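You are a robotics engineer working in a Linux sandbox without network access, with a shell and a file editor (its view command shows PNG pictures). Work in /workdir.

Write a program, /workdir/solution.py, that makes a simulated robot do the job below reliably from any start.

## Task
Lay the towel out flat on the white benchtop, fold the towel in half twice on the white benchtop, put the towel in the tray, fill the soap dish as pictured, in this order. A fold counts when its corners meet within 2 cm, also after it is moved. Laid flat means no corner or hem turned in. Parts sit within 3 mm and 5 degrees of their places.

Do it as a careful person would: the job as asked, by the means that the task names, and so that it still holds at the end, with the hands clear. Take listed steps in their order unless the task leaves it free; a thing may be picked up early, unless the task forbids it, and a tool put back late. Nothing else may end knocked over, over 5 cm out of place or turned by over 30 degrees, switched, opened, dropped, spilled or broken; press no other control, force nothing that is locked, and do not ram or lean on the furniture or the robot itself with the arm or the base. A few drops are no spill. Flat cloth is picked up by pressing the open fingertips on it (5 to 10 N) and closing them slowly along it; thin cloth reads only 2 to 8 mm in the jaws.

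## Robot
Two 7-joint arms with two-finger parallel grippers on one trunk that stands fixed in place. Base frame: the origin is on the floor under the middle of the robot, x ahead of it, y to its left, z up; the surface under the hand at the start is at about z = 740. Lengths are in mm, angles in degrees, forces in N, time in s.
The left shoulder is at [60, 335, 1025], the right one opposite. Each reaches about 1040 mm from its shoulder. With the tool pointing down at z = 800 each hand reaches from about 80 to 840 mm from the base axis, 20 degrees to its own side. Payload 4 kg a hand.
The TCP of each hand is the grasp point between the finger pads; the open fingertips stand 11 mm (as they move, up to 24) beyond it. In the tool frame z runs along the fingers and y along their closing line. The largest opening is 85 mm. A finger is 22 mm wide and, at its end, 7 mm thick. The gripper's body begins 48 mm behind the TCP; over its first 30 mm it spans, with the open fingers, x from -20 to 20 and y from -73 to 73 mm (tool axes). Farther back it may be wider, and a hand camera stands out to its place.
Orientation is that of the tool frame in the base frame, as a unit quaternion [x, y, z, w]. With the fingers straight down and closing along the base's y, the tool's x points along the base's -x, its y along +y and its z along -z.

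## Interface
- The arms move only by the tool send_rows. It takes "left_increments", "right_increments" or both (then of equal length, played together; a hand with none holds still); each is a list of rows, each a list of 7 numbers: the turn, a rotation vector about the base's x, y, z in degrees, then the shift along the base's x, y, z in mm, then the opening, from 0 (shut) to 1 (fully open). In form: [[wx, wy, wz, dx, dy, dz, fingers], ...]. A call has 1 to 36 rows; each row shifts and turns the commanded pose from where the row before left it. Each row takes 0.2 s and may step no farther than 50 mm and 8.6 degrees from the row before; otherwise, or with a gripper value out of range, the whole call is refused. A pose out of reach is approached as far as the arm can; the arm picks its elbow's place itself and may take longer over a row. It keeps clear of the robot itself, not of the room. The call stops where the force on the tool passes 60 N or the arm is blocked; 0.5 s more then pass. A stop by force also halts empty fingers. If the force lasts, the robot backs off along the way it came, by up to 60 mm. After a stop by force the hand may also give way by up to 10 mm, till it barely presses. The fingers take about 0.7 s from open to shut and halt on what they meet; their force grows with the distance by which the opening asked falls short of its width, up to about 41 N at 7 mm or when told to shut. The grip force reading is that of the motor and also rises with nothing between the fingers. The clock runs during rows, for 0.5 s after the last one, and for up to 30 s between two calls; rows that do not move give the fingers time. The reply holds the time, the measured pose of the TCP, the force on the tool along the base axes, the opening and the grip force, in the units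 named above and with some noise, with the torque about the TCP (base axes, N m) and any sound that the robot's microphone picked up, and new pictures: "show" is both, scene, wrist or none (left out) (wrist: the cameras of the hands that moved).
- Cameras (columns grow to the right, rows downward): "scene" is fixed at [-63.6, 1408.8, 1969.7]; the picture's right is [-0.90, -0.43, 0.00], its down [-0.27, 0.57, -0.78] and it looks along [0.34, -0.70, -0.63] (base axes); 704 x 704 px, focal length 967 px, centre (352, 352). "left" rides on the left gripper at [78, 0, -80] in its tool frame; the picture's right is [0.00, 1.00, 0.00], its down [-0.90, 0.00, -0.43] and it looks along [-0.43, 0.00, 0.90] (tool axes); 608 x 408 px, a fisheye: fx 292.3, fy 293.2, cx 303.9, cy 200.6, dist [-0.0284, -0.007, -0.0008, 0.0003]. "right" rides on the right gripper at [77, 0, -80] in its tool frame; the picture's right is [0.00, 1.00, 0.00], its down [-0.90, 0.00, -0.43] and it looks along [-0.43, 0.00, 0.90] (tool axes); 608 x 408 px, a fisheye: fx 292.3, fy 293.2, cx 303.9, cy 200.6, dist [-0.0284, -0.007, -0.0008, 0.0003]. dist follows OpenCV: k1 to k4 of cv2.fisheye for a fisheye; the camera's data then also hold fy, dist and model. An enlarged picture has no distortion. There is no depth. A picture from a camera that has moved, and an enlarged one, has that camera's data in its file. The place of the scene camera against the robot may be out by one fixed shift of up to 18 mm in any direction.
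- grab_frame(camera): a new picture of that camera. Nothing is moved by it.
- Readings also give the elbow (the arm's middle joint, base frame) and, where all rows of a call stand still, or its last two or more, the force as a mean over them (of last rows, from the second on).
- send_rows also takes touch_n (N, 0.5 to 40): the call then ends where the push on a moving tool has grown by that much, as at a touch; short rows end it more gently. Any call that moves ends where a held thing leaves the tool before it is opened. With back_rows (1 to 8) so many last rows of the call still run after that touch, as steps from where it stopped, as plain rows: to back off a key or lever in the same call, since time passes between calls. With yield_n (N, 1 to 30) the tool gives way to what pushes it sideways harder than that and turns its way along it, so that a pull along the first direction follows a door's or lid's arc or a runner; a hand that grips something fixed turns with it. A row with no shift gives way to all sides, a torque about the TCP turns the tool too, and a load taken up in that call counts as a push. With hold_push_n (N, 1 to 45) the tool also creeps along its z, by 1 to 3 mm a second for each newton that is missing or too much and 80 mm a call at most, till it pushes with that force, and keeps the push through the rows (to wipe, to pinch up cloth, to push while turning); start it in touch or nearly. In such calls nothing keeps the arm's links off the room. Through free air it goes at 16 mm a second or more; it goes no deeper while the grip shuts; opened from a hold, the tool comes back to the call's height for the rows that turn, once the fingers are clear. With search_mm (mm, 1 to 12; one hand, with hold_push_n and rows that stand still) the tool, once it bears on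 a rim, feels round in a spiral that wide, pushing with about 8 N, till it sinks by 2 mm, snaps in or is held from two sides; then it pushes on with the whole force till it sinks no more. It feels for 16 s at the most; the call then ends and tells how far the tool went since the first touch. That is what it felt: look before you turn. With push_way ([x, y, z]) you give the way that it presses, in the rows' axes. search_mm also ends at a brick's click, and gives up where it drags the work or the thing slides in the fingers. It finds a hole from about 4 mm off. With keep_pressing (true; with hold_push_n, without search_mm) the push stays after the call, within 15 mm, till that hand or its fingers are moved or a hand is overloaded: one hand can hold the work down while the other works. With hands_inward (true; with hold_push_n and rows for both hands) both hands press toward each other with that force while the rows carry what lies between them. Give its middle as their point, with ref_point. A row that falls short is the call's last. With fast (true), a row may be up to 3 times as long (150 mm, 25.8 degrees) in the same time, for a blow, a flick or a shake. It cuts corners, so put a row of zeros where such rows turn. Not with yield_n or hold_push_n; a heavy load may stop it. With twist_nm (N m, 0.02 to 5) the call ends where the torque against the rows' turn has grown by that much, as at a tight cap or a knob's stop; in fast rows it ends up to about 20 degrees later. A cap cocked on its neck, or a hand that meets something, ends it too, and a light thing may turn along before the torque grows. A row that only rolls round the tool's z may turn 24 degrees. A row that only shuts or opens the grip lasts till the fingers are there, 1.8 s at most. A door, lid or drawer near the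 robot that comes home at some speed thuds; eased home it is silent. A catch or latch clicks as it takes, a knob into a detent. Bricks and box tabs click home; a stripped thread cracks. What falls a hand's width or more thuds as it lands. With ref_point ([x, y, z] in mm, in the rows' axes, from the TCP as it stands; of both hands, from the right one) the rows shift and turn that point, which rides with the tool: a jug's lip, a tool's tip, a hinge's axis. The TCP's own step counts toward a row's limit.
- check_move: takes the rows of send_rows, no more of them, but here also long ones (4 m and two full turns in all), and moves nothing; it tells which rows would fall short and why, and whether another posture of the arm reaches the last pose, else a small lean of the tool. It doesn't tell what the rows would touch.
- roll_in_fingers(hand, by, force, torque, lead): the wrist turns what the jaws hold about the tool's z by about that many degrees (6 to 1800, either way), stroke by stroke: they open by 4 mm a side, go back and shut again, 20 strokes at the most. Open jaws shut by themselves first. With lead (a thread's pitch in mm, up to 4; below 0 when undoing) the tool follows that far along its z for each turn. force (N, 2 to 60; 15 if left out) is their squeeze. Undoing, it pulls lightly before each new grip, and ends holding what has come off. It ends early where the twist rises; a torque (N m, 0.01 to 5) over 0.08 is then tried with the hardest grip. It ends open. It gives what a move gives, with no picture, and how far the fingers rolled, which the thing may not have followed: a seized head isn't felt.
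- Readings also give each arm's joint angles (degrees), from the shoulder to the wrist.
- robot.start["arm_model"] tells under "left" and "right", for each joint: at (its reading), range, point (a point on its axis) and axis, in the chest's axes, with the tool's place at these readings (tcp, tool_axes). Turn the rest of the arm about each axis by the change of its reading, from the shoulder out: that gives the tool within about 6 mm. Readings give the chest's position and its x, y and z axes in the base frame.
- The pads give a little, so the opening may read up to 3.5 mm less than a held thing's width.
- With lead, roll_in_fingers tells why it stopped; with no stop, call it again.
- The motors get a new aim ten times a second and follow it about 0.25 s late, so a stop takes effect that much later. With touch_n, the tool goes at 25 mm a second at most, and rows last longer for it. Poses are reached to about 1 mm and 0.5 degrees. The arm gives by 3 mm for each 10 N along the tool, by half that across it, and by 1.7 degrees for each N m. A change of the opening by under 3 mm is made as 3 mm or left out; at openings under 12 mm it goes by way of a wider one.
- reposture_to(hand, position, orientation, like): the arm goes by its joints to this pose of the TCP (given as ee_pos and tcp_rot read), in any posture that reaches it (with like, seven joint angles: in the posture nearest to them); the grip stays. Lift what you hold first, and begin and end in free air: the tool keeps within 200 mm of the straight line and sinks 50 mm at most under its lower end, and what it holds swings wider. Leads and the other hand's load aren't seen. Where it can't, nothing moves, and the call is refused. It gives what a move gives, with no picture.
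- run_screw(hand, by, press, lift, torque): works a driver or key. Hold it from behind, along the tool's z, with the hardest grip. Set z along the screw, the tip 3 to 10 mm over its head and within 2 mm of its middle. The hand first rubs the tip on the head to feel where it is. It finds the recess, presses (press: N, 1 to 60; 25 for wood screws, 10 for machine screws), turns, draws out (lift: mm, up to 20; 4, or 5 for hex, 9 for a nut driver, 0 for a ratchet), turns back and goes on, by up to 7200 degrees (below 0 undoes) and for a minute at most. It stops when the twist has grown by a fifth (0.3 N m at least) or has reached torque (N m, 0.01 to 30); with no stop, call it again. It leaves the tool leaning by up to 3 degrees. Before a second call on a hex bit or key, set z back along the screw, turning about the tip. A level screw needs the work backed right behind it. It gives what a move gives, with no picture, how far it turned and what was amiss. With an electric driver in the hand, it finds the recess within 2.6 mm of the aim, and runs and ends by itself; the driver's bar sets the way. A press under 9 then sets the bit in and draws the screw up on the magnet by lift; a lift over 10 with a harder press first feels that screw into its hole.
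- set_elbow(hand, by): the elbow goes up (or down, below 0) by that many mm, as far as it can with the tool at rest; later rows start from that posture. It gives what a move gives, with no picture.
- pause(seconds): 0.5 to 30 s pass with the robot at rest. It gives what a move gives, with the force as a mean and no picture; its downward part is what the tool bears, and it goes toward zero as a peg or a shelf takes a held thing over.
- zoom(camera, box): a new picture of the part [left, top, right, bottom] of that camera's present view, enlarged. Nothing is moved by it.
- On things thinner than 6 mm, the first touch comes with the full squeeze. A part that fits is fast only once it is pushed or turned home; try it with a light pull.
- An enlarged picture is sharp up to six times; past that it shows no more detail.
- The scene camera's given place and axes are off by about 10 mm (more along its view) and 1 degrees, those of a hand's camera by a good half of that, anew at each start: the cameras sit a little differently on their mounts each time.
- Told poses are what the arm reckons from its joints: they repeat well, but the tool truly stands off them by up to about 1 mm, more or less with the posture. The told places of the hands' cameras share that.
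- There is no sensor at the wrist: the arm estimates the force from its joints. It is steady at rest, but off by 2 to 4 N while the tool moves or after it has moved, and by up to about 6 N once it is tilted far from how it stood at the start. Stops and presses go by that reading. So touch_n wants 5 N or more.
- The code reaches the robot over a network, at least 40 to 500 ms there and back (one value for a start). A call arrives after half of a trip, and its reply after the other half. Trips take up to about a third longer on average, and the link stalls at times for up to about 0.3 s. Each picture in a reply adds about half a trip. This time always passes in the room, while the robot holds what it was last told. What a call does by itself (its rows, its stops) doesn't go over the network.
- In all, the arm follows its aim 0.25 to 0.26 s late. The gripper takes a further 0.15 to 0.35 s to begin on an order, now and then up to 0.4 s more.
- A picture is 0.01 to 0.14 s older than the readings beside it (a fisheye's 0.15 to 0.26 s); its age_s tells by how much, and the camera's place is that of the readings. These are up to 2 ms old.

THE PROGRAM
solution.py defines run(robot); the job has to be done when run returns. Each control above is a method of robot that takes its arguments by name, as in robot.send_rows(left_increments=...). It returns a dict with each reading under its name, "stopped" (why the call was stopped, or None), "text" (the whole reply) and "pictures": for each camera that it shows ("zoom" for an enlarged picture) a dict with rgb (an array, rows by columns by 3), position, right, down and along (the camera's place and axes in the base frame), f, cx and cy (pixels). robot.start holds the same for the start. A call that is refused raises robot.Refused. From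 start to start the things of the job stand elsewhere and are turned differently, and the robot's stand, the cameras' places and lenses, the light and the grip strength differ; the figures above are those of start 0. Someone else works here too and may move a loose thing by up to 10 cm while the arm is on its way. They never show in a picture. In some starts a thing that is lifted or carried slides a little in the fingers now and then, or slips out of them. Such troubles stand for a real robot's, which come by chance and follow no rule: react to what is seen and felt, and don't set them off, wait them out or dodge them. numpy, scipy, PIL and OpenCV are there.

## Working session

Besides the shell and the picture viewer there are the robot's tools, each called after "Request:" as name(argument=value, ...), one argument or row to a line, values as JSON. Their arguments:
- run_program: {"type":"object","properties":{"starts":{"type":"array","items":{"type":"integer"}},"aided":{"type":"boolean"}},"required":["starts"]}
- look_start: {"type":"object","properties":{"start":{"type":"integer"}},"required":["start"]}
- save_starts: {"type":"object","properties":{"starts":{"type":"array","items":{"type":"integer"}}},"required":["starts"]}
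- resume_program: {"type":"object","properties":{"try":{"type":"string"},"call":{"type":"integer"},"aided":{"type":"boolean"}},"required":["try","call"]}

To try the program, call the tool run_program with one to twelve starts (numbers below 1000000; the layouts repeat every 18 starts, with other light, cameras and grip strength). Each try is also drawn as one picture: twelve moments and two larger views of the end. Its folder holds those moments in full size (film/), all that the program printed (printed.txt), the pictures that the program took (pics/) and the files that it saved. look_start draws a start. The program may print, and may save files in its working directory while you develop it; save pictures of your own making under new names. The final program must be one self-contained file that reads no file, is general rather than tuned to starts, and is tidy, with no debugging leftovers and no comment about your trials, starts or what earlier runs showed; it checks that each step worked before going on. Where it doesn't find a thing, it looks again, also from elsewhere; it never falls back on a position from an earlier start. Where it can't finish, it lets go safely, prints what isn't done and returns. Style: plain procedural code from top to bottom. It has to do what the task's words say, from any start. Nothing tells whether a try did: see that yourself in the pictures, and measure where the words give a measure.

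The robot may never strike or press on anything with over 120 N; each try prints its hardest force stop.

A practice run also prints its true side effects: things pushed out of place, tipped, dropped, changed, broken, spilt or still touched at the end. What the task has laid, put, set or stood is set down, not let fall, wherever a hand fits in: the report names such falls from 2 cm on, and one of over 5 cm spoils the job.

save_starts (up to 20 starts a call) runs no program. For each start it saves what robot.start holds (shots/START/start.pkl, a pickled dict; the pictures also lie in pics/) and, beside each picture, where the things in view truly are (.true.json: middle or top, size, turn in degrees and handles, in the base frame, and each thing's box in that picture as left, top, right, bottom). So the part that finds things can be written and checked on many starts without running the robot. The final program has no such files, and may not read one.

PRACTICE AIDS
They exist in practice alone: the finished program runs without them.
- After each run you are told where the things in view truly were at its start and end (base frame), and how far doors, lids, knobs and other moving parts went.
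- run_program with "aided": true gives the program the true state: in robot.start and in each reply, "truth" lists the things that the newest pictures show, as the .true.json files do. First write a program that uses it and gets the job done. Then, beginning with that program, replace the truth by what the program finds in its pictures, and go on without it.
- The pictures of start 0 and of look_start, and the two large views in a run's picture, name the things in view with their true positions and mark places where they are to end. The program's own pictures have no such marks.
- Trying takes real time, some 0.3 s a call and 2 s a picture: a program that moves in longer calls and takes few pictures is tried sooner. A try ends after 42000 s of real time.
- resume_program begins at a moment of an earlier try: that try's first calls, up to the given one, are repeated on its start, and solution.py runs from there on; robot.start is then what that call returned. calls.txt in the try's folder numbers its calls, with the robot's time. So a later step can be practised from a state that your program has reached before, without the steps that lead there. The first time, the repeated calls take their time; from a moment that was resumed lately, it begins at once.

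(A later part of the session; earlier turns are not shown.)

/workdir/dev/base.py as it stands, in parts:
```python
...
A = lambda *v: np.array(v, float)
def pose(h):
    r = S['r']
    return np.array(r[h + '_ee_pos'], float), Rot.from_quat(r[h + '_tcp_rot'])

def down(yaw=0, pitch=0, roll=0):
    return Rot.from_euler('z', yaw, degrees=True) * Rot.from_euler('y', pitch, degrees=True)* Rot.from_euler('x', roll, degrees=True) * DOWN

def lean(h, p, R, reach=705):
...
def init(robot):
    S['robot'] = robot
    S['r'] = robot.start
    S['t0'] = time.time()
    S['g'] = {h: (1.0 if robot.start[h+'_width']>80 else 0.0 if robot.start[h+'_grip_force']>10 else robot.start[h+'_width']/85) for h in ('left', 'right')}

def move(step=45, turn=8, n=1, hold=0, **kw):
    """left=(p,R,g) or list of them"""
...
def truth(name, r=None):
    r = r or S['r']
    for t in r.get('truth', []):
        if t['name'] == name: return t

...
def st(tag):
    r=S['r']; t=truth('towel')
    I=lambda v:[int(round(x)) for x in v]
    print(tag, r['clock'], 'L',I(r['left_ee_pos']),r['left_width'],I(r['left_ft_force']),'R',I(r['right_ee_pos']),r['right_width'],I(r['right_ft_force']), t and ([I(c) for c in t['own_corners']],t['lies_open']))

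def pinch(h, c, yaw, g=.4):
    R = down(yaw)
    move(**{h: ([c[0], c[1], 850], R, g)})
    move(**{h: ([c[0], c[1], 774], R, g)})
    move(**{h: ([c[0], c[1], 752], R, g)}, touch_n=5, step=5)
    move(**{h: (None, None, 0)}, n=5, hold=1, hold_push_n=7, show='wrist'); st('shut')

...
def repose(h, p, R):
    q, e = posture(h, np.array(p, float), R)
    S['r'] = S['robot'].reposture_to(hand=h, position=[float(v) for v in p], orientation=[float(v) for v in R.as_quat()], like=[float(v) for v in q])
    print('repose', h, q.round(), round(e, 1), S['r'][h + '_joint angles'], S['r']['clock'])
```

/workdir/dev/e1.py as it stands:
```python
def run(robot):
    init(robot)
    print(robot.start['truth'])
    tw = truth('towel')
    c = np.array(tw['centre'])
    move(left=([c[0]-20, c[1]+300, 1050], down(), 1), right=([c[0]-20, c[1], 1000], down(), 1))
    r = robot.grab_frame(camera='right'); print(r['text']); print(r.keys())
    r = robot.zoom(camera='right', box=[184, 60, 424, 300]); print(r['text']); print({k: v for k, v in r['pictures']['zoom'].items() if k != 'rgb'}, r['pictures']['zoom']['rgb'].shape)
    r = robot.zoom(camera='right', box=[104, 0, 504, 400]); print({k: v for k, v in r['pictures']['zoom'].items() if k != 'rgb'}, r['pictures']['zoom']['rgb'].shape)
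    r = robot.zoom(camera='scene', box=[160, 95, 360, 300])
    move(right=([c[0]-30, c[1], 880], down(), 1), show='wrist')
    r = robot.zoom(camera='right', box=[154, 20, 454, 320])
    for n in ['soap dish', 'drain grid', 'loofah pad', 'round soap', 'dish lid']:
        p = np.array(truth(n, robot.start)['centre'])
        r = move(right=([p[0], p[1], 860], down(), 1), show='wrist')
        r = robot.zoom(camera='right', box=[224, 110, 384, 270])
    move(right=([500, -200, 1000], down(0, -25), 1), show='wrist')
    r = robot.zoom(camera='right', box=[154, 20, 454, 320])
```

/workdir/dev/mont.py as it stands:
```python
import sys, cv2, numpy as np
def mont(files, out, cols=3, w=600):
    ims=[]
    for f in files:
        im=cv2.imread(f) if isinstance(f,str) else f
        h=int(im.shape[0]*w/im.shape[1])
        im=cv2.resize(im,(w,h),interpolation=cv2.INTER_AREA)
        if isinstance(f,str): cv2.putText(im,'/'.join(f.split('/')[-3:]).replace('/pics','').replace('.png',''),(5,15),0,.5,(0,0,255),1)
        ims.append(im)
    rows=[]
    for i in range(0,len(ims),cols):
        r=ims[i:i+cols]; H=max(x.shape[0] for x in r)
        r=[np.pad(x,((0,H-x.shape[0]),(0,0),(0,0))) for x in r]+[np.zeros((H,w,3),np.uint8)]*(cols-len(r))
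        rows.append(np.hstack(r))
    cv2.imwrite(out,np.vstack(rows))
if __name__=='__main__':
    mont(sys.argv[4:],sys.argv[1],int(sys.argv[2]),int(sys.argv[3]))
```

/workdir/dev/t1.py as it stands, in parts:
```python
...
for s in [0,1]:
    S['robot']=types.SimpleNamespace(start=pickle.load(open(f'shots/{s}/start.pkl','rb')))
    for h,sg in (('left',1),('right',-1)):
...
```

```bash
cd /workdir; sed -i "s/^    move(\*\*{h: (\[c\[0\], c\[1\], 850\], R, g)})/    R = lean(h, [c[0], c[1], 766], R)\n&/" dev/base.py; cat > dev/e3.py <<'EOF'
def run(robot):
    init(robot)
    tw = truth('towel'); C = np.array(tw['own_corners']); m = np.array(tw['centre']); edge = truth('white benchtop')['top'][0] - 370
    def inward(c, d=10):
        v = (m - c)[:2]; return c[:2] + v / np.linalg.norm(v) * d
    y = m[1]; D = down(180)
    repose('left', [420, y+300, 1050], D); repose('right', [m[0], y-50, 1050], D)
    mode = {469:'2e', 452:'2t', 444:'1e', 355:'1e', 513:'1t', 511:'1t'}[int(m[0])]
    robot.zoom(camera='right', box=[154, 20, 454, 320])
    pinch('right', inward(C[0]), 180)
    if mode[0] == '2':
        p = A(m[0]+30, y-60, 1000)
        move(right=[(A(*pose('right')[0][:2], 850), None, None), (p, D, None)], show='wrist'); st('lift')
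        C = np.array(truth('towel')['own_corners']); m = np.array(truth('towel')['centre'])
        pinch('left', inward(C[3]), 180)
        L = [A(*pose('left')[0][:2], 850), A(500, y+110, 1000), A(500, y+120, 1200)]
        Rr = [A(520, y-110, 980), A(500, y-110, 1000), A(500, y-120, 1200)]
        move(left=[(p, lean('left', p, D), None) for p in L], right=[(p, lean('right', p, D), None) for p in Rr], show='both'); st('hang')
        xs = [(edge+20, 1200), (edge+40, 1050), (edge+400, 790), (edge+405, 770)]
        if mode[1] == 'e': xs = [(edge-30, 1150), (edge-30, 850), (edge+20, 790), (edge+380, 785), (edge+385, 768)]
        L = [A(x, y+120, z) for x, z in xs]; Rr = [A(x, y-120, z) for x, z in xs]
        move(left=[(p, lean('left', p, D), None) for p in L], right=[(p, lean('right', p, D), None) for p in Rr], show='both'); st('laid')
        move(left=(None, None, .4), right=(None, None, .4), hold=2)
        move(left=[(pose('left')[0]+[0,0,80], None, None), ([400, y+330, 1000], D, 1)], right=[(pose('right')[0]+[0,0,80], None, None), ([edge+200, y, 1100], D, 1)], show='both'); st('end')
    else:
        P = [A(*pose('right')[0][:2], 850), A(m[0], y, 1000), A(m[0], y, 1220)]
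        move(right=[(p, lean('right', p, D), None) for p in P], show='both'); st('hang')
        if mode[1] == 'e':
            xs = [(edge-10, 1200), (edge-10, 880), (edge+40, 800), (edge+420, 790), (edge+425, 770)]
        else:
            xs = [(edge+20, 1200), (edge+100, 1050), (edge+430, 790), (edge+435, 770)]
        P = [A(x, y, z) for x, z in xs]
        move(right=[(p, lean('right', p, D), None) for p in P], show='both'); st('laid')
        move(right=(None, None, .4), hold=2)
        move(right=[(pose('right')[0]+[0,0,80], None, None), ([edge+200, y, 1100], D, 1)], show='both'); st('end')
    robot.zoom(camera='right', box=[134, 10, 474, 350])
EOF
cat dev/base.py dev/e3.py > solution.py
```

```text
(no output)
```

Request:
run_program(
  starts=[4,12,5,16,13,17],
  aided=true,
)

```text
start 4: the program ran to its end; ended at 56 s after 17 calls; force stops 0; side effects: none; picture: runs/006_start4/film.png
truly, at the start (base frame, mm): towel middle [469.0, 37.0, 762.0], its own corners [[564.0, 60.0, 743.0], [471.0, -60.0, 743.0], [497.0, -56.0, 761.0], [462.0, 155.0, 743.0]], 27% lying open; white benchtop top [650.0, 10.0, 740.0], turned -90.0 degrees; wash tray top [570.0, 315.0, 746.0], turned -97.0 degrees; soap dish middle [462.0, -431.0, 765.0], turned -179.0 degrees; drain grid middle [423.0, -299.0, 746.0], turned -110.0 degrees; loofah pad middle [412.0, -194.0, 745.0], turned -118.0 degrees; round soap middle [337.0, -400.0, 748.0], turned -180.0 degrees; dish lid middle [516.0, -206.0, 754.0], turned -80.0 degrees; peel carton middle [500.0, -660.0, 749.0], turned -100.0 degrees; rosewater carton middle [590.0, -665.0, 749.0], turned -86.0 degrees; turmeric carton middle [400.0, -665.0, 749.0], turned -82.0 degrees; soap leaflet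 middle [764.0, -229.0, 873.0], turned -107.0 degrees; tray middle [570.0, 315.0, 754.0], turned -97.0 degrees
truly, at the end (base frame, mm): towel middle [403.0, -81.0, 745.0], its own corners [[663.0, -58.0, 743.0], [288.0, -164.0, 743.0], [250.0, -124.0, 656.0], [397.0, 53.0, 745.0]], 45% lying open; white benchtop top [650.0, 10.0, 740.0], turned -90.0 degrees; wash tray top [570.0, 315.0, 746.0], turned -97.0 degrees; soap dish middle [462.0, -431.0, 765.0], turned -179.0 degrees; drain grid middle [423.0, -299.0, 746.0], turned -110.0 degrees; loofah pad middle [412.0, -194.0, 745.0], turned -118.0 degrees; round soap middle [337.0, -400.0, 748.0], turned -180.0 degrees; dish lid middle [516.0, -206.0, 754.0], turned -80.0 degrees; tray middle [570.0, 315.0, 754.0], turned -97.0 degrees
repose left [-18.   9. -20.  97.   3.  75.  -2.] 0.0 [-15.5, 8.4, -16.3, 97.1, 2.3, 74.7, -1.4] 7.7
repose right [ 27.  31. -20.  66.  10.  85. -45.] 0.0 [28.2, 30.4, -17.2, 66.3, 8.6, 84.6, -43.9] 13.8
shut 22.6 L [420, 337, 1050] 85.2 [0, 0, 1] R [555, 59, 767] 1.6 [1, 1, 8] ([[567, 58, 741], [471, -61, 743], [497, -56, 761], [462, 156, 743]], 0.27)
lift 25.0 L [420, 337, 1050] 85.2 [0, 0, 1] R [497, -25, 996] 1.6 [-1, 1, 0] ([[504, -20, 966], [469, -67, 745], [465, -61, 777], [531, 87, 743]], 0.25)
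SHORT left 8   [-6.6, 81.9, -88.5, 86.5, 81.6, 88.8, -79.7]
shut 36.7 L [524, 78, 769] 0.0 [-1, 0, -1] R [497, -24, 995] 1.6 [0, 1, 0] ([[504, -20, 965], [468, -67, 745], [466, -62, 778], [530, 86, 743]], 0.25)
hang 40.7 L [501, 157, 1199] 0.0 [0, 0, 0] R [500, -84, 1200] 1.6 [0, 1, 0] ([[507, -79, 1170], [435, -109, 825], [464, -134, 743], [553, -73, 916]], 0.11)
laid 47.3 L [665, 157, 768] 0.0 [0, 0, 0] R [666, -83, 767] 1.6 [-2, 1, 1] ([[668, -71, 742], [287, -164, 743], [261, -123, 655], [397, 53, 745]], 0.44)
end 54.8 L [401, 367, 1000] 85.2 [0, 0, 1] R [481, 36, 1100] 84.8 [-1, 2, 0] ([[663, -58, 743], [288, -164, 743], [250, -124, 656], [397, 53, 745]], 0.45)

start 12: the program ran to its end; ended at 54 s after 17 calls; force stops 0; side effects: none; picture: runs/006_start12/film.png
truly, at the start (base frame, mm): towel middle [452.0, -37.0, 761.0], its own corners [[543.0, 3.0, 743.0], [472.0, -133.0, 743.0], [492.0, -115.0, 763.0], [430.0, 74.0, 743.0]], 27% lying open; white benchtop top [700.0, -40.0, 740.0], turned -90.0 degrees; wash tray top [616.0, 239.0, 746.0], turned -107.0 degrees; soap dish middle [565.0, -353.0, 765.0], turned -92.0 degrees; drain grid middle [417.0, -298.0, 746.0], turned 141.0 degrees; loofah pad middle [659.0, -331.0, 745.0], turned 152.0 degrees; round soap middle [528.0, -477.0, 748.0], turned -158.0 degrees; dish lid middle [723.0, -461.0, 754.0], turned 82.0 degrees; turmeric carton middle [450.0, -715.0, 749.0], turned -82.0 degrees; tray middle [616.0, 239.0, 754.0], turned -107.0 degrees; peel carton middle [550.0, -710.0, 749.0], turned -100.0 degrees
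truly, at the end (base frame, mm): towel middle [480.0, -155.0, 752.0], its own corners [[735.0, -147.0, 749.0], [386.0, -179.0, 743.0], [306.0, -158.0, 673.0], [542.0, -159.0, 742.0]], 32% lying open; white benchtop top [700.0, -40.0, 740.0], turned -90.0 degrees; wash tray top [616.0, 239.0, 746.0], turned -107.0 degrees; soap dish middle [565.0, -353.0, 765.0], turned -92.0 degrees; drain grid middle [417.0, -298.0, 746.0], turned 141.0 degrees; loofah pad middle [659.0, -331.0, 745.0], turned 152.0 degrees; round soap middle [528.0, -477.0, 748.0], turned -158.0 degrees; dish lid middle [723.0, -461.0, 754.0], turned 82.0 degrees; tray middle [616.0, 239.0, 754.0], turned -107.0 degrees
repose left [ -7.  10. -20.  96.   3.  75. -14.] 0.0 [-3.3, 9.3, -16.1, 96.0, 2.6, 75.1, -13.1] 8.3
repose right [ 19.  23. -20.  79.   8.  80. -38.] 0.0 [19.6, 22.3, -18.5, 79.0, 7.2, 79.8, -38.0] 14.0
shut 22.5 L [420, 263, 1050] 85.0 [0, 1, -1] R [535, 1, 767] 3.5 [-1, 3, 6] ([[545, 2, 747], [473, -132, 743], [492, -115, 763], [430, 74, 743]], 0.27)
SHORT right 7   [18.0, 27.0, -16.5, 82.3, 7.8, 72.2, -35.3]
lift 24.9 L [420, 263, 1050] 85.0 [0, 1, -1] R [481, -100, 994] 3.5 [1, 0, 0] ([[491, -100, 975], [472, -136, 743], [437, -187, 793], [497, 23, 743]], 0.26)
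shut 39.2 L [495, 14, 767] 8.0 [0, 1, 7] R [481, -100, 994] 3.5 [0, 1, 0] ([[491, -99, 975], [472, -136, 743], [440, -189, 792], [499, 17, 744]], 0.26)
stopped stopped in row 3 (left hand): the held thing left the tool; the commanded pose is now the measured one
SHORT left 330  d in row 3 (left hand): the held thing left the tool; the commanded pose is now the measured one [16.7, 43.6, -32.4, 82.2, 24.5, 61.8, -53.5]
SHORT right 218  d in row 3 (left hand): the held thing left the tool; the commanded pose is now the measured one [12.0, 28.7, -15.4, 81.4, 7.7, 70.9, -28.1]
hang 40.6 L [493, 27, 874] 0.0 [-1, 3, 0] R [517, -148, 983] 3.5 [-1, 1, 0] ([[527, -147, 964], [472, -137, 743], [441, -190, 792], [509, 13, 743]], 0.27)
laid 46.4 L [736, 83, 771] 0.0 [0, 0, 0] R [736, -156, 771] 3.5 [-2, 1, 0] ([[746, -156, 751], [386, -179, 743], [302, -158, 673], [542, -159, 742]], 0.32)
end 53.3 L [400, 292, 999] 85.0 [0, 2, 1] R [530, -37, 1100] 85.0 [1, 0, -1] ([[735, -147, 749], [386, -179, 743], [306, -158, 673], [542, -159, 742]], 0.32)

start 5: the program ran to its end; ended at 41 s after 12 calls; force stops 0; side effects: none; picture: runs/006_start5/film.png
truly, at the start (base frame, mm): towel middle [444.0, 3.0, 761.0], its own corners [[529.0, 51.0, 743.0], [480.0, -93.0, 743.0], [486.0, -85.0, 765.0], [405.0, 118.0, 743.0]], 28% lying open; white benchtop top [600.0, -40.0, 740.0], turned -90.0 degrees; wash tray top [413.0, 274.0, 746.0], turned -105.0 degrees; soap dish middle [549.0, -282.0, 765.0], turned 89.0 degrees; drain grid middle [359.0, -417.0, 746.0], turned 43.0 degrees; loofah pad middle [379.0, -518.0, 745.0], turned 179.0 degrees; round soap middle [430.0, -201.0, 748.0], turned -87.0 degrees; dish lid middle [588.0, -427.0, 754.0], turned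 133.0 degrees; tray middle [413.0, 274.0, 754.0], turned -105.0 degrees; soap leaflet middle [785.0, -239.0, 873.0], turned -83.0 degrees; rosewater carton middle [540.0, -715.0, 749.0], turned -86.0 degrees; peel carton middle [450.0, -710.0, 749.0], turned -100.0 degrees
truly, at the end (base frame, mm): towel middle [388.0, 4.0, 747.0], its own corners [[648.0, 20.0, 746.0], [276.0, -66.0, 743.0], [191.0, -39.0, 686.0], [384.0, 132.0, 746.0]], 49% lying open; white benchtop top [600.0, -40.0, 740.0], turned -90.0 degrees; wash tray top [413.0, 274.0, 746.0], turned -105.0 degrees; soap dish middle [549.0, -282.0, 765.0], turned 89.0 degrees; drain grid middle [359.0, -417.0, 746.0], turned 43.0 degrees; loofah pad middle [379.0, -518.0, 745.0], turned 179.0 degrees; round soap middle [430.0, -201.0, 748.0], turned -87.0 degrees; dish lid middle [588.0, -427.0, 754.0], turned 133.0 degrees; tray middle [413.0, 274.0, 754.0], turned -105.0 degrees
repose left [-13.   9. -20.  97.   3.  75.  -8.] 0.0 [-12.1, 8.8, -18.9, 96.8, 3.0, 74.9, -7.2] 8.1
repose right [ 24.  25. -20.  76.   8.  81. -43.] 0.0 [23.7, 24.9, -20.2, 75.4, 8.5, 81.2, -43.3] 14.1
shut 26.3 L [420, 303, 1050] 85.3 [0, 0, 1] R [521, 47, 767] 5.1 [-2, 0, 7] ([[529, 46, 742], [498, -83, 743], [487, -86, 764], [404, 118, 743]], 0.29)
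hang 29.2 L [420, 303, 1050] 85.3 [0, 0, 2] R [442, 2, 1216] 1.9 [0, -1, -2] ([[451, 5, 1189], [452, -61, 818], [422, -82, 743], [490, 27, 902]], 0.16)
stopped stopped in row 26 (right hand): the held thing left the tool; the commanded pose is now the measured one
laid 35.6 L [420, 303, 1050] 85.3 [0, 0, 2] R [655, 3, 770] 0.0 [-1, -1, 0] ([[653, 13, 742], [276, -66, 743], [190, -39, 687], [384, 132, 746]], 0.49)
end 40.9 L [420, 303, 1050] 85.3 [0, 0, 2] R [430, 4, 1099] 85.3 [-1, 0, 0] ([[648, 20, 746], [276, -66, 743], [191, -39, 686], [384, 132, 746]], 0.49)

start 16: the program ran to its end; ended at 37 s after 12 calls; force stops 0; side effects: none; picture: runs/006_start16/film.png
truly, at the start (base frame, mm): towel middle [355.0, 68.0, 762.0], its own corners [[437.0, 123.0, 743.0], [402.0, -24.0, 743.0], [411.0, -4.0, 760.0], [305.0, 181.0, 743.0]], 28% lying open; white benchtop top [600.0, 60.0, 740.0], turned -90.0 degrees; wash tray top [441.0, 365.0, 746.0], turned -66.0 degrees; soap dish middle [412.0, -161.0, 765.0], turned 91.0 degrees; drain grid middle [294.0, -119.0, 746.0], turned -5.0 degrees; loofah pad middle [546.0, -254.0, 745.0], turned -119.0 degrees; round soap middle [285.0, -390.0, 748.0], turned 116.0 degrees; dish lid middle [418.0, -336.0, 754.0], turned 129.0 degrees; peel carton middle [450.0, -610.0, 749.0], turned -100.0 degrees; rosewater carton middle [540.0, -615.0, 749.0], turned -86.0 degrees; soap leaflet middle [762.0, -140.0, 873.0], turned -75.0 degrees; turmeric carton middle [350.0, -615.0, 749.0], turned -82.0 degrees; tray middle [441.0, 365.0, 754.0], turned -66.0 degrees
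truly, at the end (base frame, mm): towel middle [394.0, 72.0, 748.0], its own corners [[655.0, 89.0, 754.0], [284.0, -4.0, 742.0], [187.0, 19.0, 699.0], [395.0, 199.0, 758.0]], 50% lying open; white benchtop top [600.0, 60.0, 740.0], turned -90.0 degrees; wash tray top [441.0, 365.0, 746.0], turned -66.0 degrees; soap dish middle [412.0, -161.0, 765.0], turned 91.0 degrees; drain grid middle [294.0, -119.0, 746.0], turned -5.0 degrees; loofah pad middle [546.0, -254.0, 745.0], turned -119.0 degrees; round soap middle [285.0, -390.0, 748.0], turned 116.0 degrees; dish lid middle [418.0, -336.0, 754.0], turned 129.0 degrees; tray middle [441.0, 365.0, 754.0], turned -66.0 degrees
repose left [-23.   9. -20.  97.   3.  75.   3.] 0.0 [-19.7, 8.6, -16.0, 96.8, 2.7, 74.8, 3.4] 7.8
repose right [ 36.  22. -20.  80.   7.  80. -56.] 0.0 [37.3, 21.8, -18.7, 79.9, 7.2, 79.5, -56.1] 13.6
shut 21.4 L [420, 368, 1050] 85.2 [0, 0, 2] R [430, 118, 768] 2.0 [1, 0, 7] ([[437, 117, 742], [420, -19, 743], [412, -9, 758], [306, 181, 743]], 0.29)
hang 25.1 L [420, 368, 1050] 85.2 [1, 0, 2] R [354, 68, 1215] 2.0 [0, 2, 0] ([[362, 69, 1189], [297, 10, 822], [364, 11, 743], [412, 36, 906]], 0.11)
laid 31.0 L [420, 368, 1050] 85.2 [-1, 1, 2] R [656, 68, 773] 0.0 [-3, 2, 4] ([[656, 80, 743], [284, -4, 742], [187, 18, 700], [395, 199, 758]], 0.49)
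end 36.5 L [420, 368, 1050] 85.2 [-1, 2, 1] R [429, 67, 1100] 85.2 [0, 1, -1] ([[655, 89, 754], [284, -4, 742], [187, 19, 699], [395, 199, 758]], 0.5)

start 13: the program ran to its end; ended at 33 s after 12 calls; force stops 0; side effects: none; picture: runs/006_start13/film.png
truly, at the start (base frame, mm): towel middle [513.0, -47.0, 761.0], its own corners [[615.0, -44.0, 743.0], [506.0, -147.0, 743.0], [466.0, -180.0, 783.0], [536.0, 63.0, 744.0]], 30% lying open; white benchtop top [700.0, -40.0, 740.0], turned -90.0 degrees; wash tray top [541.0, 256.0, 746.0], turned -120.0 degrees; soap dish middle [438.0, -444.0, 765.0], turned -171.0 degrees; drain grid middle [431.0, -280.0, 746.0], turned 147.0 degrees; loofah pad middle [658.0, -409.0, 745.0], turned -170.0 degrees; round soap middle [576.0, -505.0, 748.0], turned -55.0 degrees; dish lid middle [569.0, -374.0, 754.0], turned -171.0 degrees; tray middle [541.0, 256.0, 754.0], turned -120.0 degrees; turmeric carton middle [450.0, -715.0, 749.0], turned -82.0 degrees; peel carton middle [550.0, -710.0, 749.0], turned -100.0 degrees; rosewater carton middle [640.0, -715.0, 749.0], turned -86.0 degrees
truly, at the end (base frame, mm): towel middle [514.0, -48.0, 761.0], its own corners [[616.0, -51.0, 743.0], [506.0, -147.0, 743.0], [466.0, -180.0, 783.0], [536.0, 63.0, 744.0]], 30% lying open; white benchtop top [700.0, -40.0, 740.0], turned -90.0 degrees; wash tray top [541.0, 256.0, 746.0], turned -120.0 degrees; soap dish middle [438.0, -444.0, 765.0], turned -171.0 degrees; drain grid middle [431.0, -280.0, 746.0], turned 147.0 degrees; loofah pad middle [658.0, -409.0, 745.0], turned -170.0 degrees; round soap middle [576.0, -505.0, 748.0], turned -55.0 degrees; dish lid middle [569.0,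 -374.0, 754.0], turned -171.0 degrees; tray middle [541.0, 256.0, 754.0], turned -120.0 degrees; soap leaflet middle [866.0, -168.0, 873.0], turned -100.0 degrees
repose left [ -5.  10. -20.  96.   3.  75. -16.] 0.0 [-2.8, 9.7, -17.3, 95.6, 2.9, 75.2, -14.7] 8.1
repose right [ 16.  29. -20.  68.  10.  84. -34.] 0.0 [17.2, 29.4, -17.7, 68.0, 8.6, 84.0, -33.6] 14.0
shut 21.2 L [420, 253, 1050] 85.3 [1, 0, 1] R [606, -45, 768] 0.0 [-1, -3, 7] ([[615, -46, 741], [506, -147, 743], [466, -180, 783], [536, 63, 743]], 0.3)
stopped stopped in row 3 (right hand): the held thing left the tool; the commanded pose is now the measured one
SHORT right 374  d in row 3 (right hand): the held thing left the tool; the commanded pose is now the measured one [21.3, 51.2, -14.2, 63.7, 11.9, 66.7, -35.1]
hang 22.4 L [420, 253, 1050] 85.3 [0, 0, 1] R [598, -46, 856] 0.0 [-1, -1, -2] ([[616, -51, 743], [506, -147, 743], [466, -180, 783], [536, 63, 744]], 0.3)
laid 28.1 L [420, 253, 1050] 85.3 [1, 0, 1] R [765, -46, 770] 0.0 [0, -2, -1] ([[616, -51, 743], [506, -147, 743], [466, -180, 783], [536, 63, 744]], 0.3)
end 33.2 L [420, 253, 1050] 85.3 [1, 2, 0] R [531, -46, 1099] 85.3 [-1, -1, 0] ([[616, -51, 743], [506, -147, 743], [466, -180, 783], [536, 63, 744]], 0.3)

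start 17: the program ran to its end; ended at 45 s after 12 calls; force stops 0; side effects: none; picture: runs/006_start17/film.png
truly, at the start (base frame, mm): towel middle [511.0, -21.0, 762.0], its own corners [[604.0, -2.0, 743.0], [508.0, -119.0, 743.0], [527.0, -109.0, 768.0], [504.0, 101.0, 743.0]], 27% lying open; white benchtop top [700.0, -40.0, 740.0], turned -90.0 degrees; wash tray top [556.0, 227.0, 746.0], turned -98.0 degrees; soap dish middle [552.0, -419.0, 765.0], turned 120.0 degrees; drain grid middle [394.0, -473.0, 746.0], turned 96.0 degrees; loofah pad middle [511.0, -222.0, 745.0], turned 170.0 degrees; round soap middle [435.0, -361.0, 748.0], turned 43.0 degrees; dish lid middle [703.0, -454.0, 754.0], turned 166.0 degrees; tray middle [556.0, 227.0, 754.0], turned -98.0 degrees
truly, at the end (base frame, mm): towel middle [516.0, -10.0, 748.0], its own corners [[765.0, -6.0, 747.0], [461.0, 75.0, 743.0], [477.0, -58.0, 743.0], [497.0, 104.0, 754.0]], 49% lying open; white benchtop top [700.0, -40.0, 740.0], turned -90.0 degrees; wash tray top [556.0, 227.0, 746.0], turned -98.0 degrees; soap dish middle [552.0, -419.0, 765.0], turned 120.0 degrees; drain grid middle [394.0, -473.0, 746.0], turned 96.0 degrees; loofah pad middle [511.0, -222.0, 745.0], turned 170.0 degrees; round soap middle [435.0, -361.0, 748.0], turned 43.0 degrees; dish lid middle [703.0, -454.0, 754.0], turned 166.0 degrees; tray middle [556.0, 227.0, 754.0], turned -98.0 degrees
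repose left [ -9.   9. -20.  96.   3.  75. -11.] 0.0 [-5.1, 9.1, -15.3, 96.2, 2.5, 75.2, -10.5] 8.4
repose right [ 19.  31. -20.  66.  10.  85. -37.] 0.0 [19.6, 30.8, -18.6, 65.8, 9.4, 84.7, -36.7] 15.3
shut 29.1 L [420, 279, 1050] 85.3 [-1, -1, 1] R [594, -3, 767] 6.8 [-2, 0, 7] ([[604, -6, 742], [507, -119, 743], [527, -109, 768], [504, 101, 743]], 0.26)
hang 32.4 L [420, 279, 1050] 85.3 [-1, 0, 1] R [510, -22, 1215] 2.1 [-1, 0, 0] ([[522, -20, 1190], [548, -84, 818], [482, -106, 743], [581, -49, 908]], 0.13)
laid 37.8 L [420, 279, 1050] 85.3 [-1, 0, 1] R [765, -21, 770] 0.0 [0, 0, 2] ([[768, -8, 742], [461, 75, 743], [477, -58, 743], [497, 104, 754]], 0.49)
end 43.3 L [420, 279, 1050] 85.3 [-1, 0, 1] R [530, -21, 1100] 84.8 [-1, 1, -1] ([[765, -6, 747], [461, 75, 743], [477, -58, 743], [497, 104, 754]], 0.49)
```

```bash
cd /workdir; for d in $(ls -d runs/006*); do stat -c '%y %n' $d/solution.py $d/printed.txt; done; python3 dev/mont.py view/a.png 5 380 $(for d in $(ls -d runs/006*); do ls $d/pics/*zoom.png | head -1;  ls $d/pics/*scene.png | tail -n 3; ls $d/pics/*zoom.png | tail -1; done)
```

```text
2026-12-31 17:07:36.220713869 +0000 runs/006_start12/solution.py
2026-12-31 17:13:11.262083879 +0000 runs/006_start12/printed.txt
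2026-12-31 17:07:34.733109085 +0000 runs/006_start13/solution.py
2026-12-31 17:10:13.654076388 +0000 runs/006_start13/printed.txt
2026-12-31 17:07:36.239647333 +0000 runs/006_start16/solution.py
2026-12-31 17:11:18.622079128 +0000 runs/006_start16/printed.txt
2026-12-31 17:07:36.235860550 +0000 runs/006_start17/solution.py
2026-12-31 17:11:42.778080147 +0000 runs/006_start17/printed.txt
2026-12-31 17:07:36.216172536 +0000 runs/006_start4/solution.py
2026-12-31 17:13:12.878083947 +0000 runs/006_start4/printed.txt
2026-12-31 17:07:14.482316731 +0000 runs/006_start5/solution.py
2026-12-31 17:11:41.442080090 +0000 runs/006_start5/printed.txt
```

View /workdir/view/a.png

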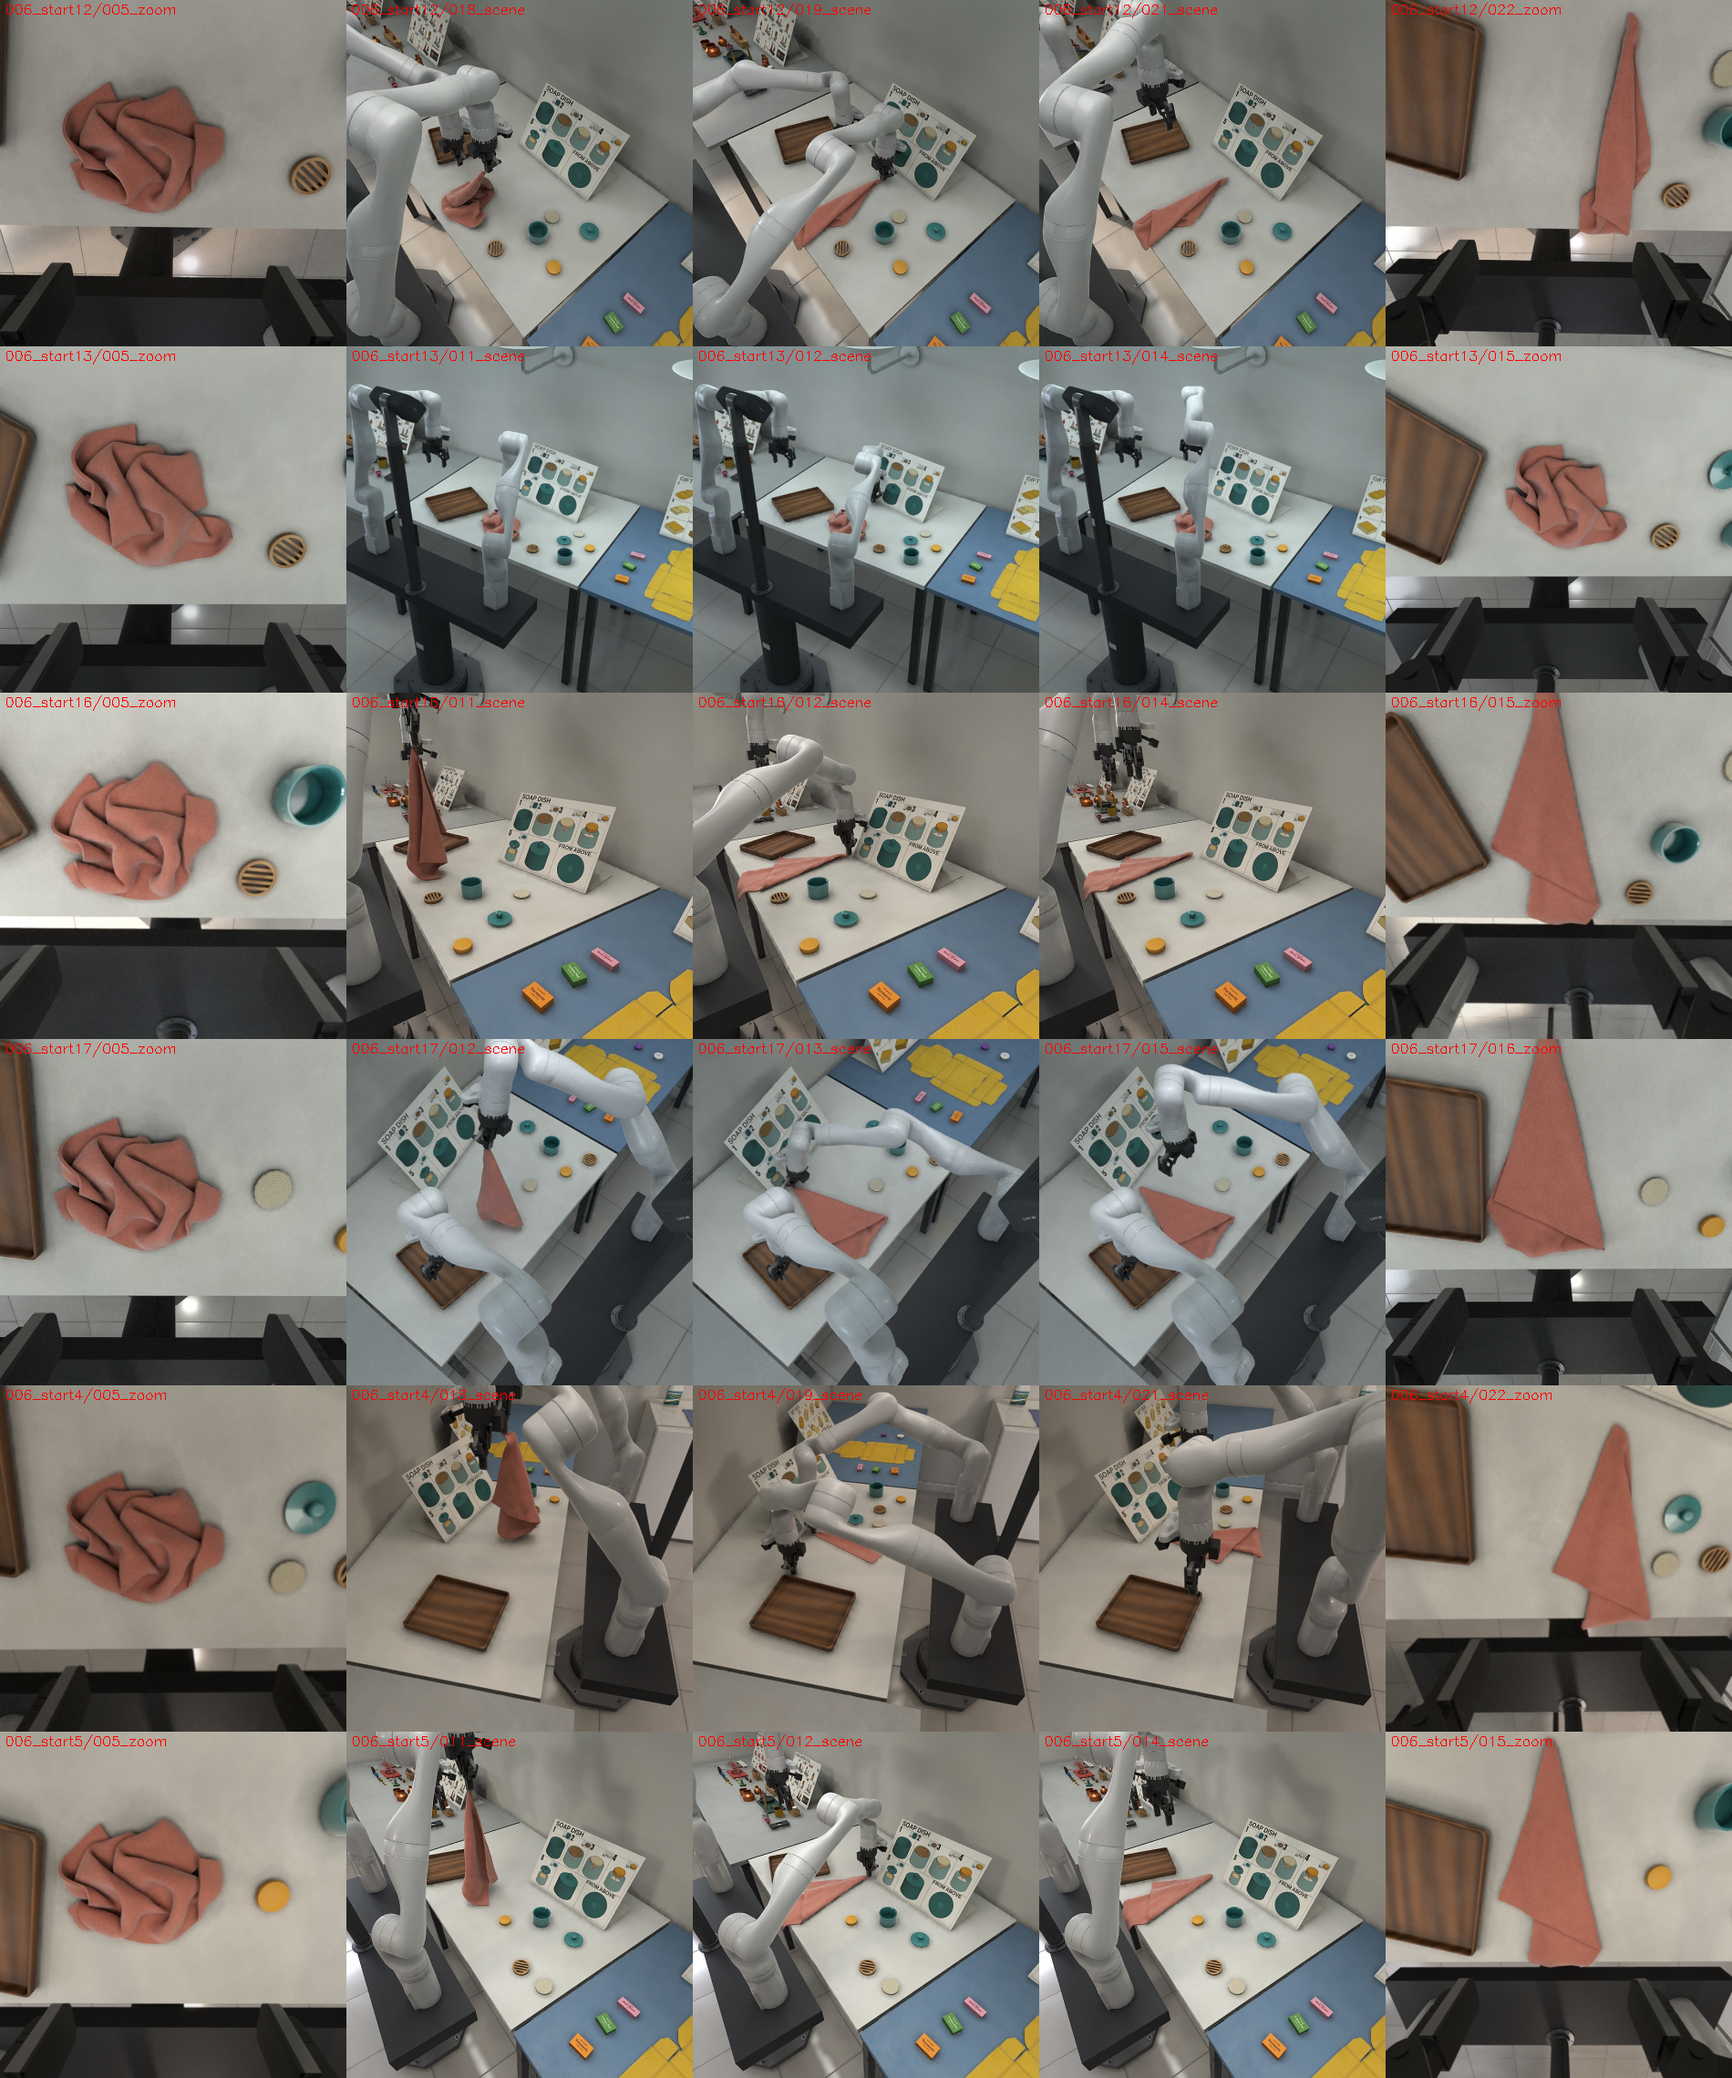

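```bash
cd /workdir; cat > dev/geo.py <<'EOF'
import numpy as np, cv2, json
def project(pic, P):
    d = np.asarray(P, float) - pic['position']
    x, y, z = d @ np.array(pic['right']), d @ np.array(pic['down']), d @ np.array(pic['along'])
    if 'dist' in pic:
        r = np.hypot(x, y) + 1e-9; t = np.arctan2(r, z); k = pic['dist']
        td = t * (1 + k[0]*t**2 + k[1]*t**4 + k[2]*t**6 + k[3]*t**8)
        return np.stack([pic['cx'] + pic['f']*td*x/r, pic['cy'] + pic['fy']*td*y/r], -1)
    z = np.where(z > 1, z, 1e-6)
    return np.stack([pic['cx'] + pic['f']*x/z, pic['cy'] + pic['f']*y/z], -1)
def top(pic, x0=200, x1=1000, y0=-600, y1=620, z=740, s=2.):
    X, Y = np.meshgrid(np.arange(x1, x0, -s), np.arange(y1, y0, -s), indexing='ij')
    uv = project(pic, np.stack([X, Y, 0*X+z], -1)).astype(np.float32)
    return cv2.remap(pic['rgb'], uv[..., 0], uv[..., 1], cv2.INTER_LINEAR)
def load(f):
    p = json.load(open(f.replace('.png', '.json'))); p = {k: (np.array(v) if isinstance(v, list) else v) for k, v in p.items()}
    p['rgb'] = cv2.imread(f)[:, :, ::-1].copy(); return p
EOF
cat > dev/t2.py <<'EOF'
import sys; sys.path.insert(0,'dev')
from geo import *; from mont import mont
import pickle
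ims=[]
for s in range(18):
    d=pickle.load(open(f'shots/{s}/start.pkl','rb'))
    im=top(d['pictures']['scene'])[:,:,::-1].copy()
    cv2.rectangle(im,(5,5),(155,205),(0,0,255),1)
    cv2.putText(im,str(s),(10,30),0,1,(255,0,0),2)
    ims.append(im)
mont(ims,'view/a.png',3,610)
EOF
python3 dev/t2.py
```

```text
(no output)
```

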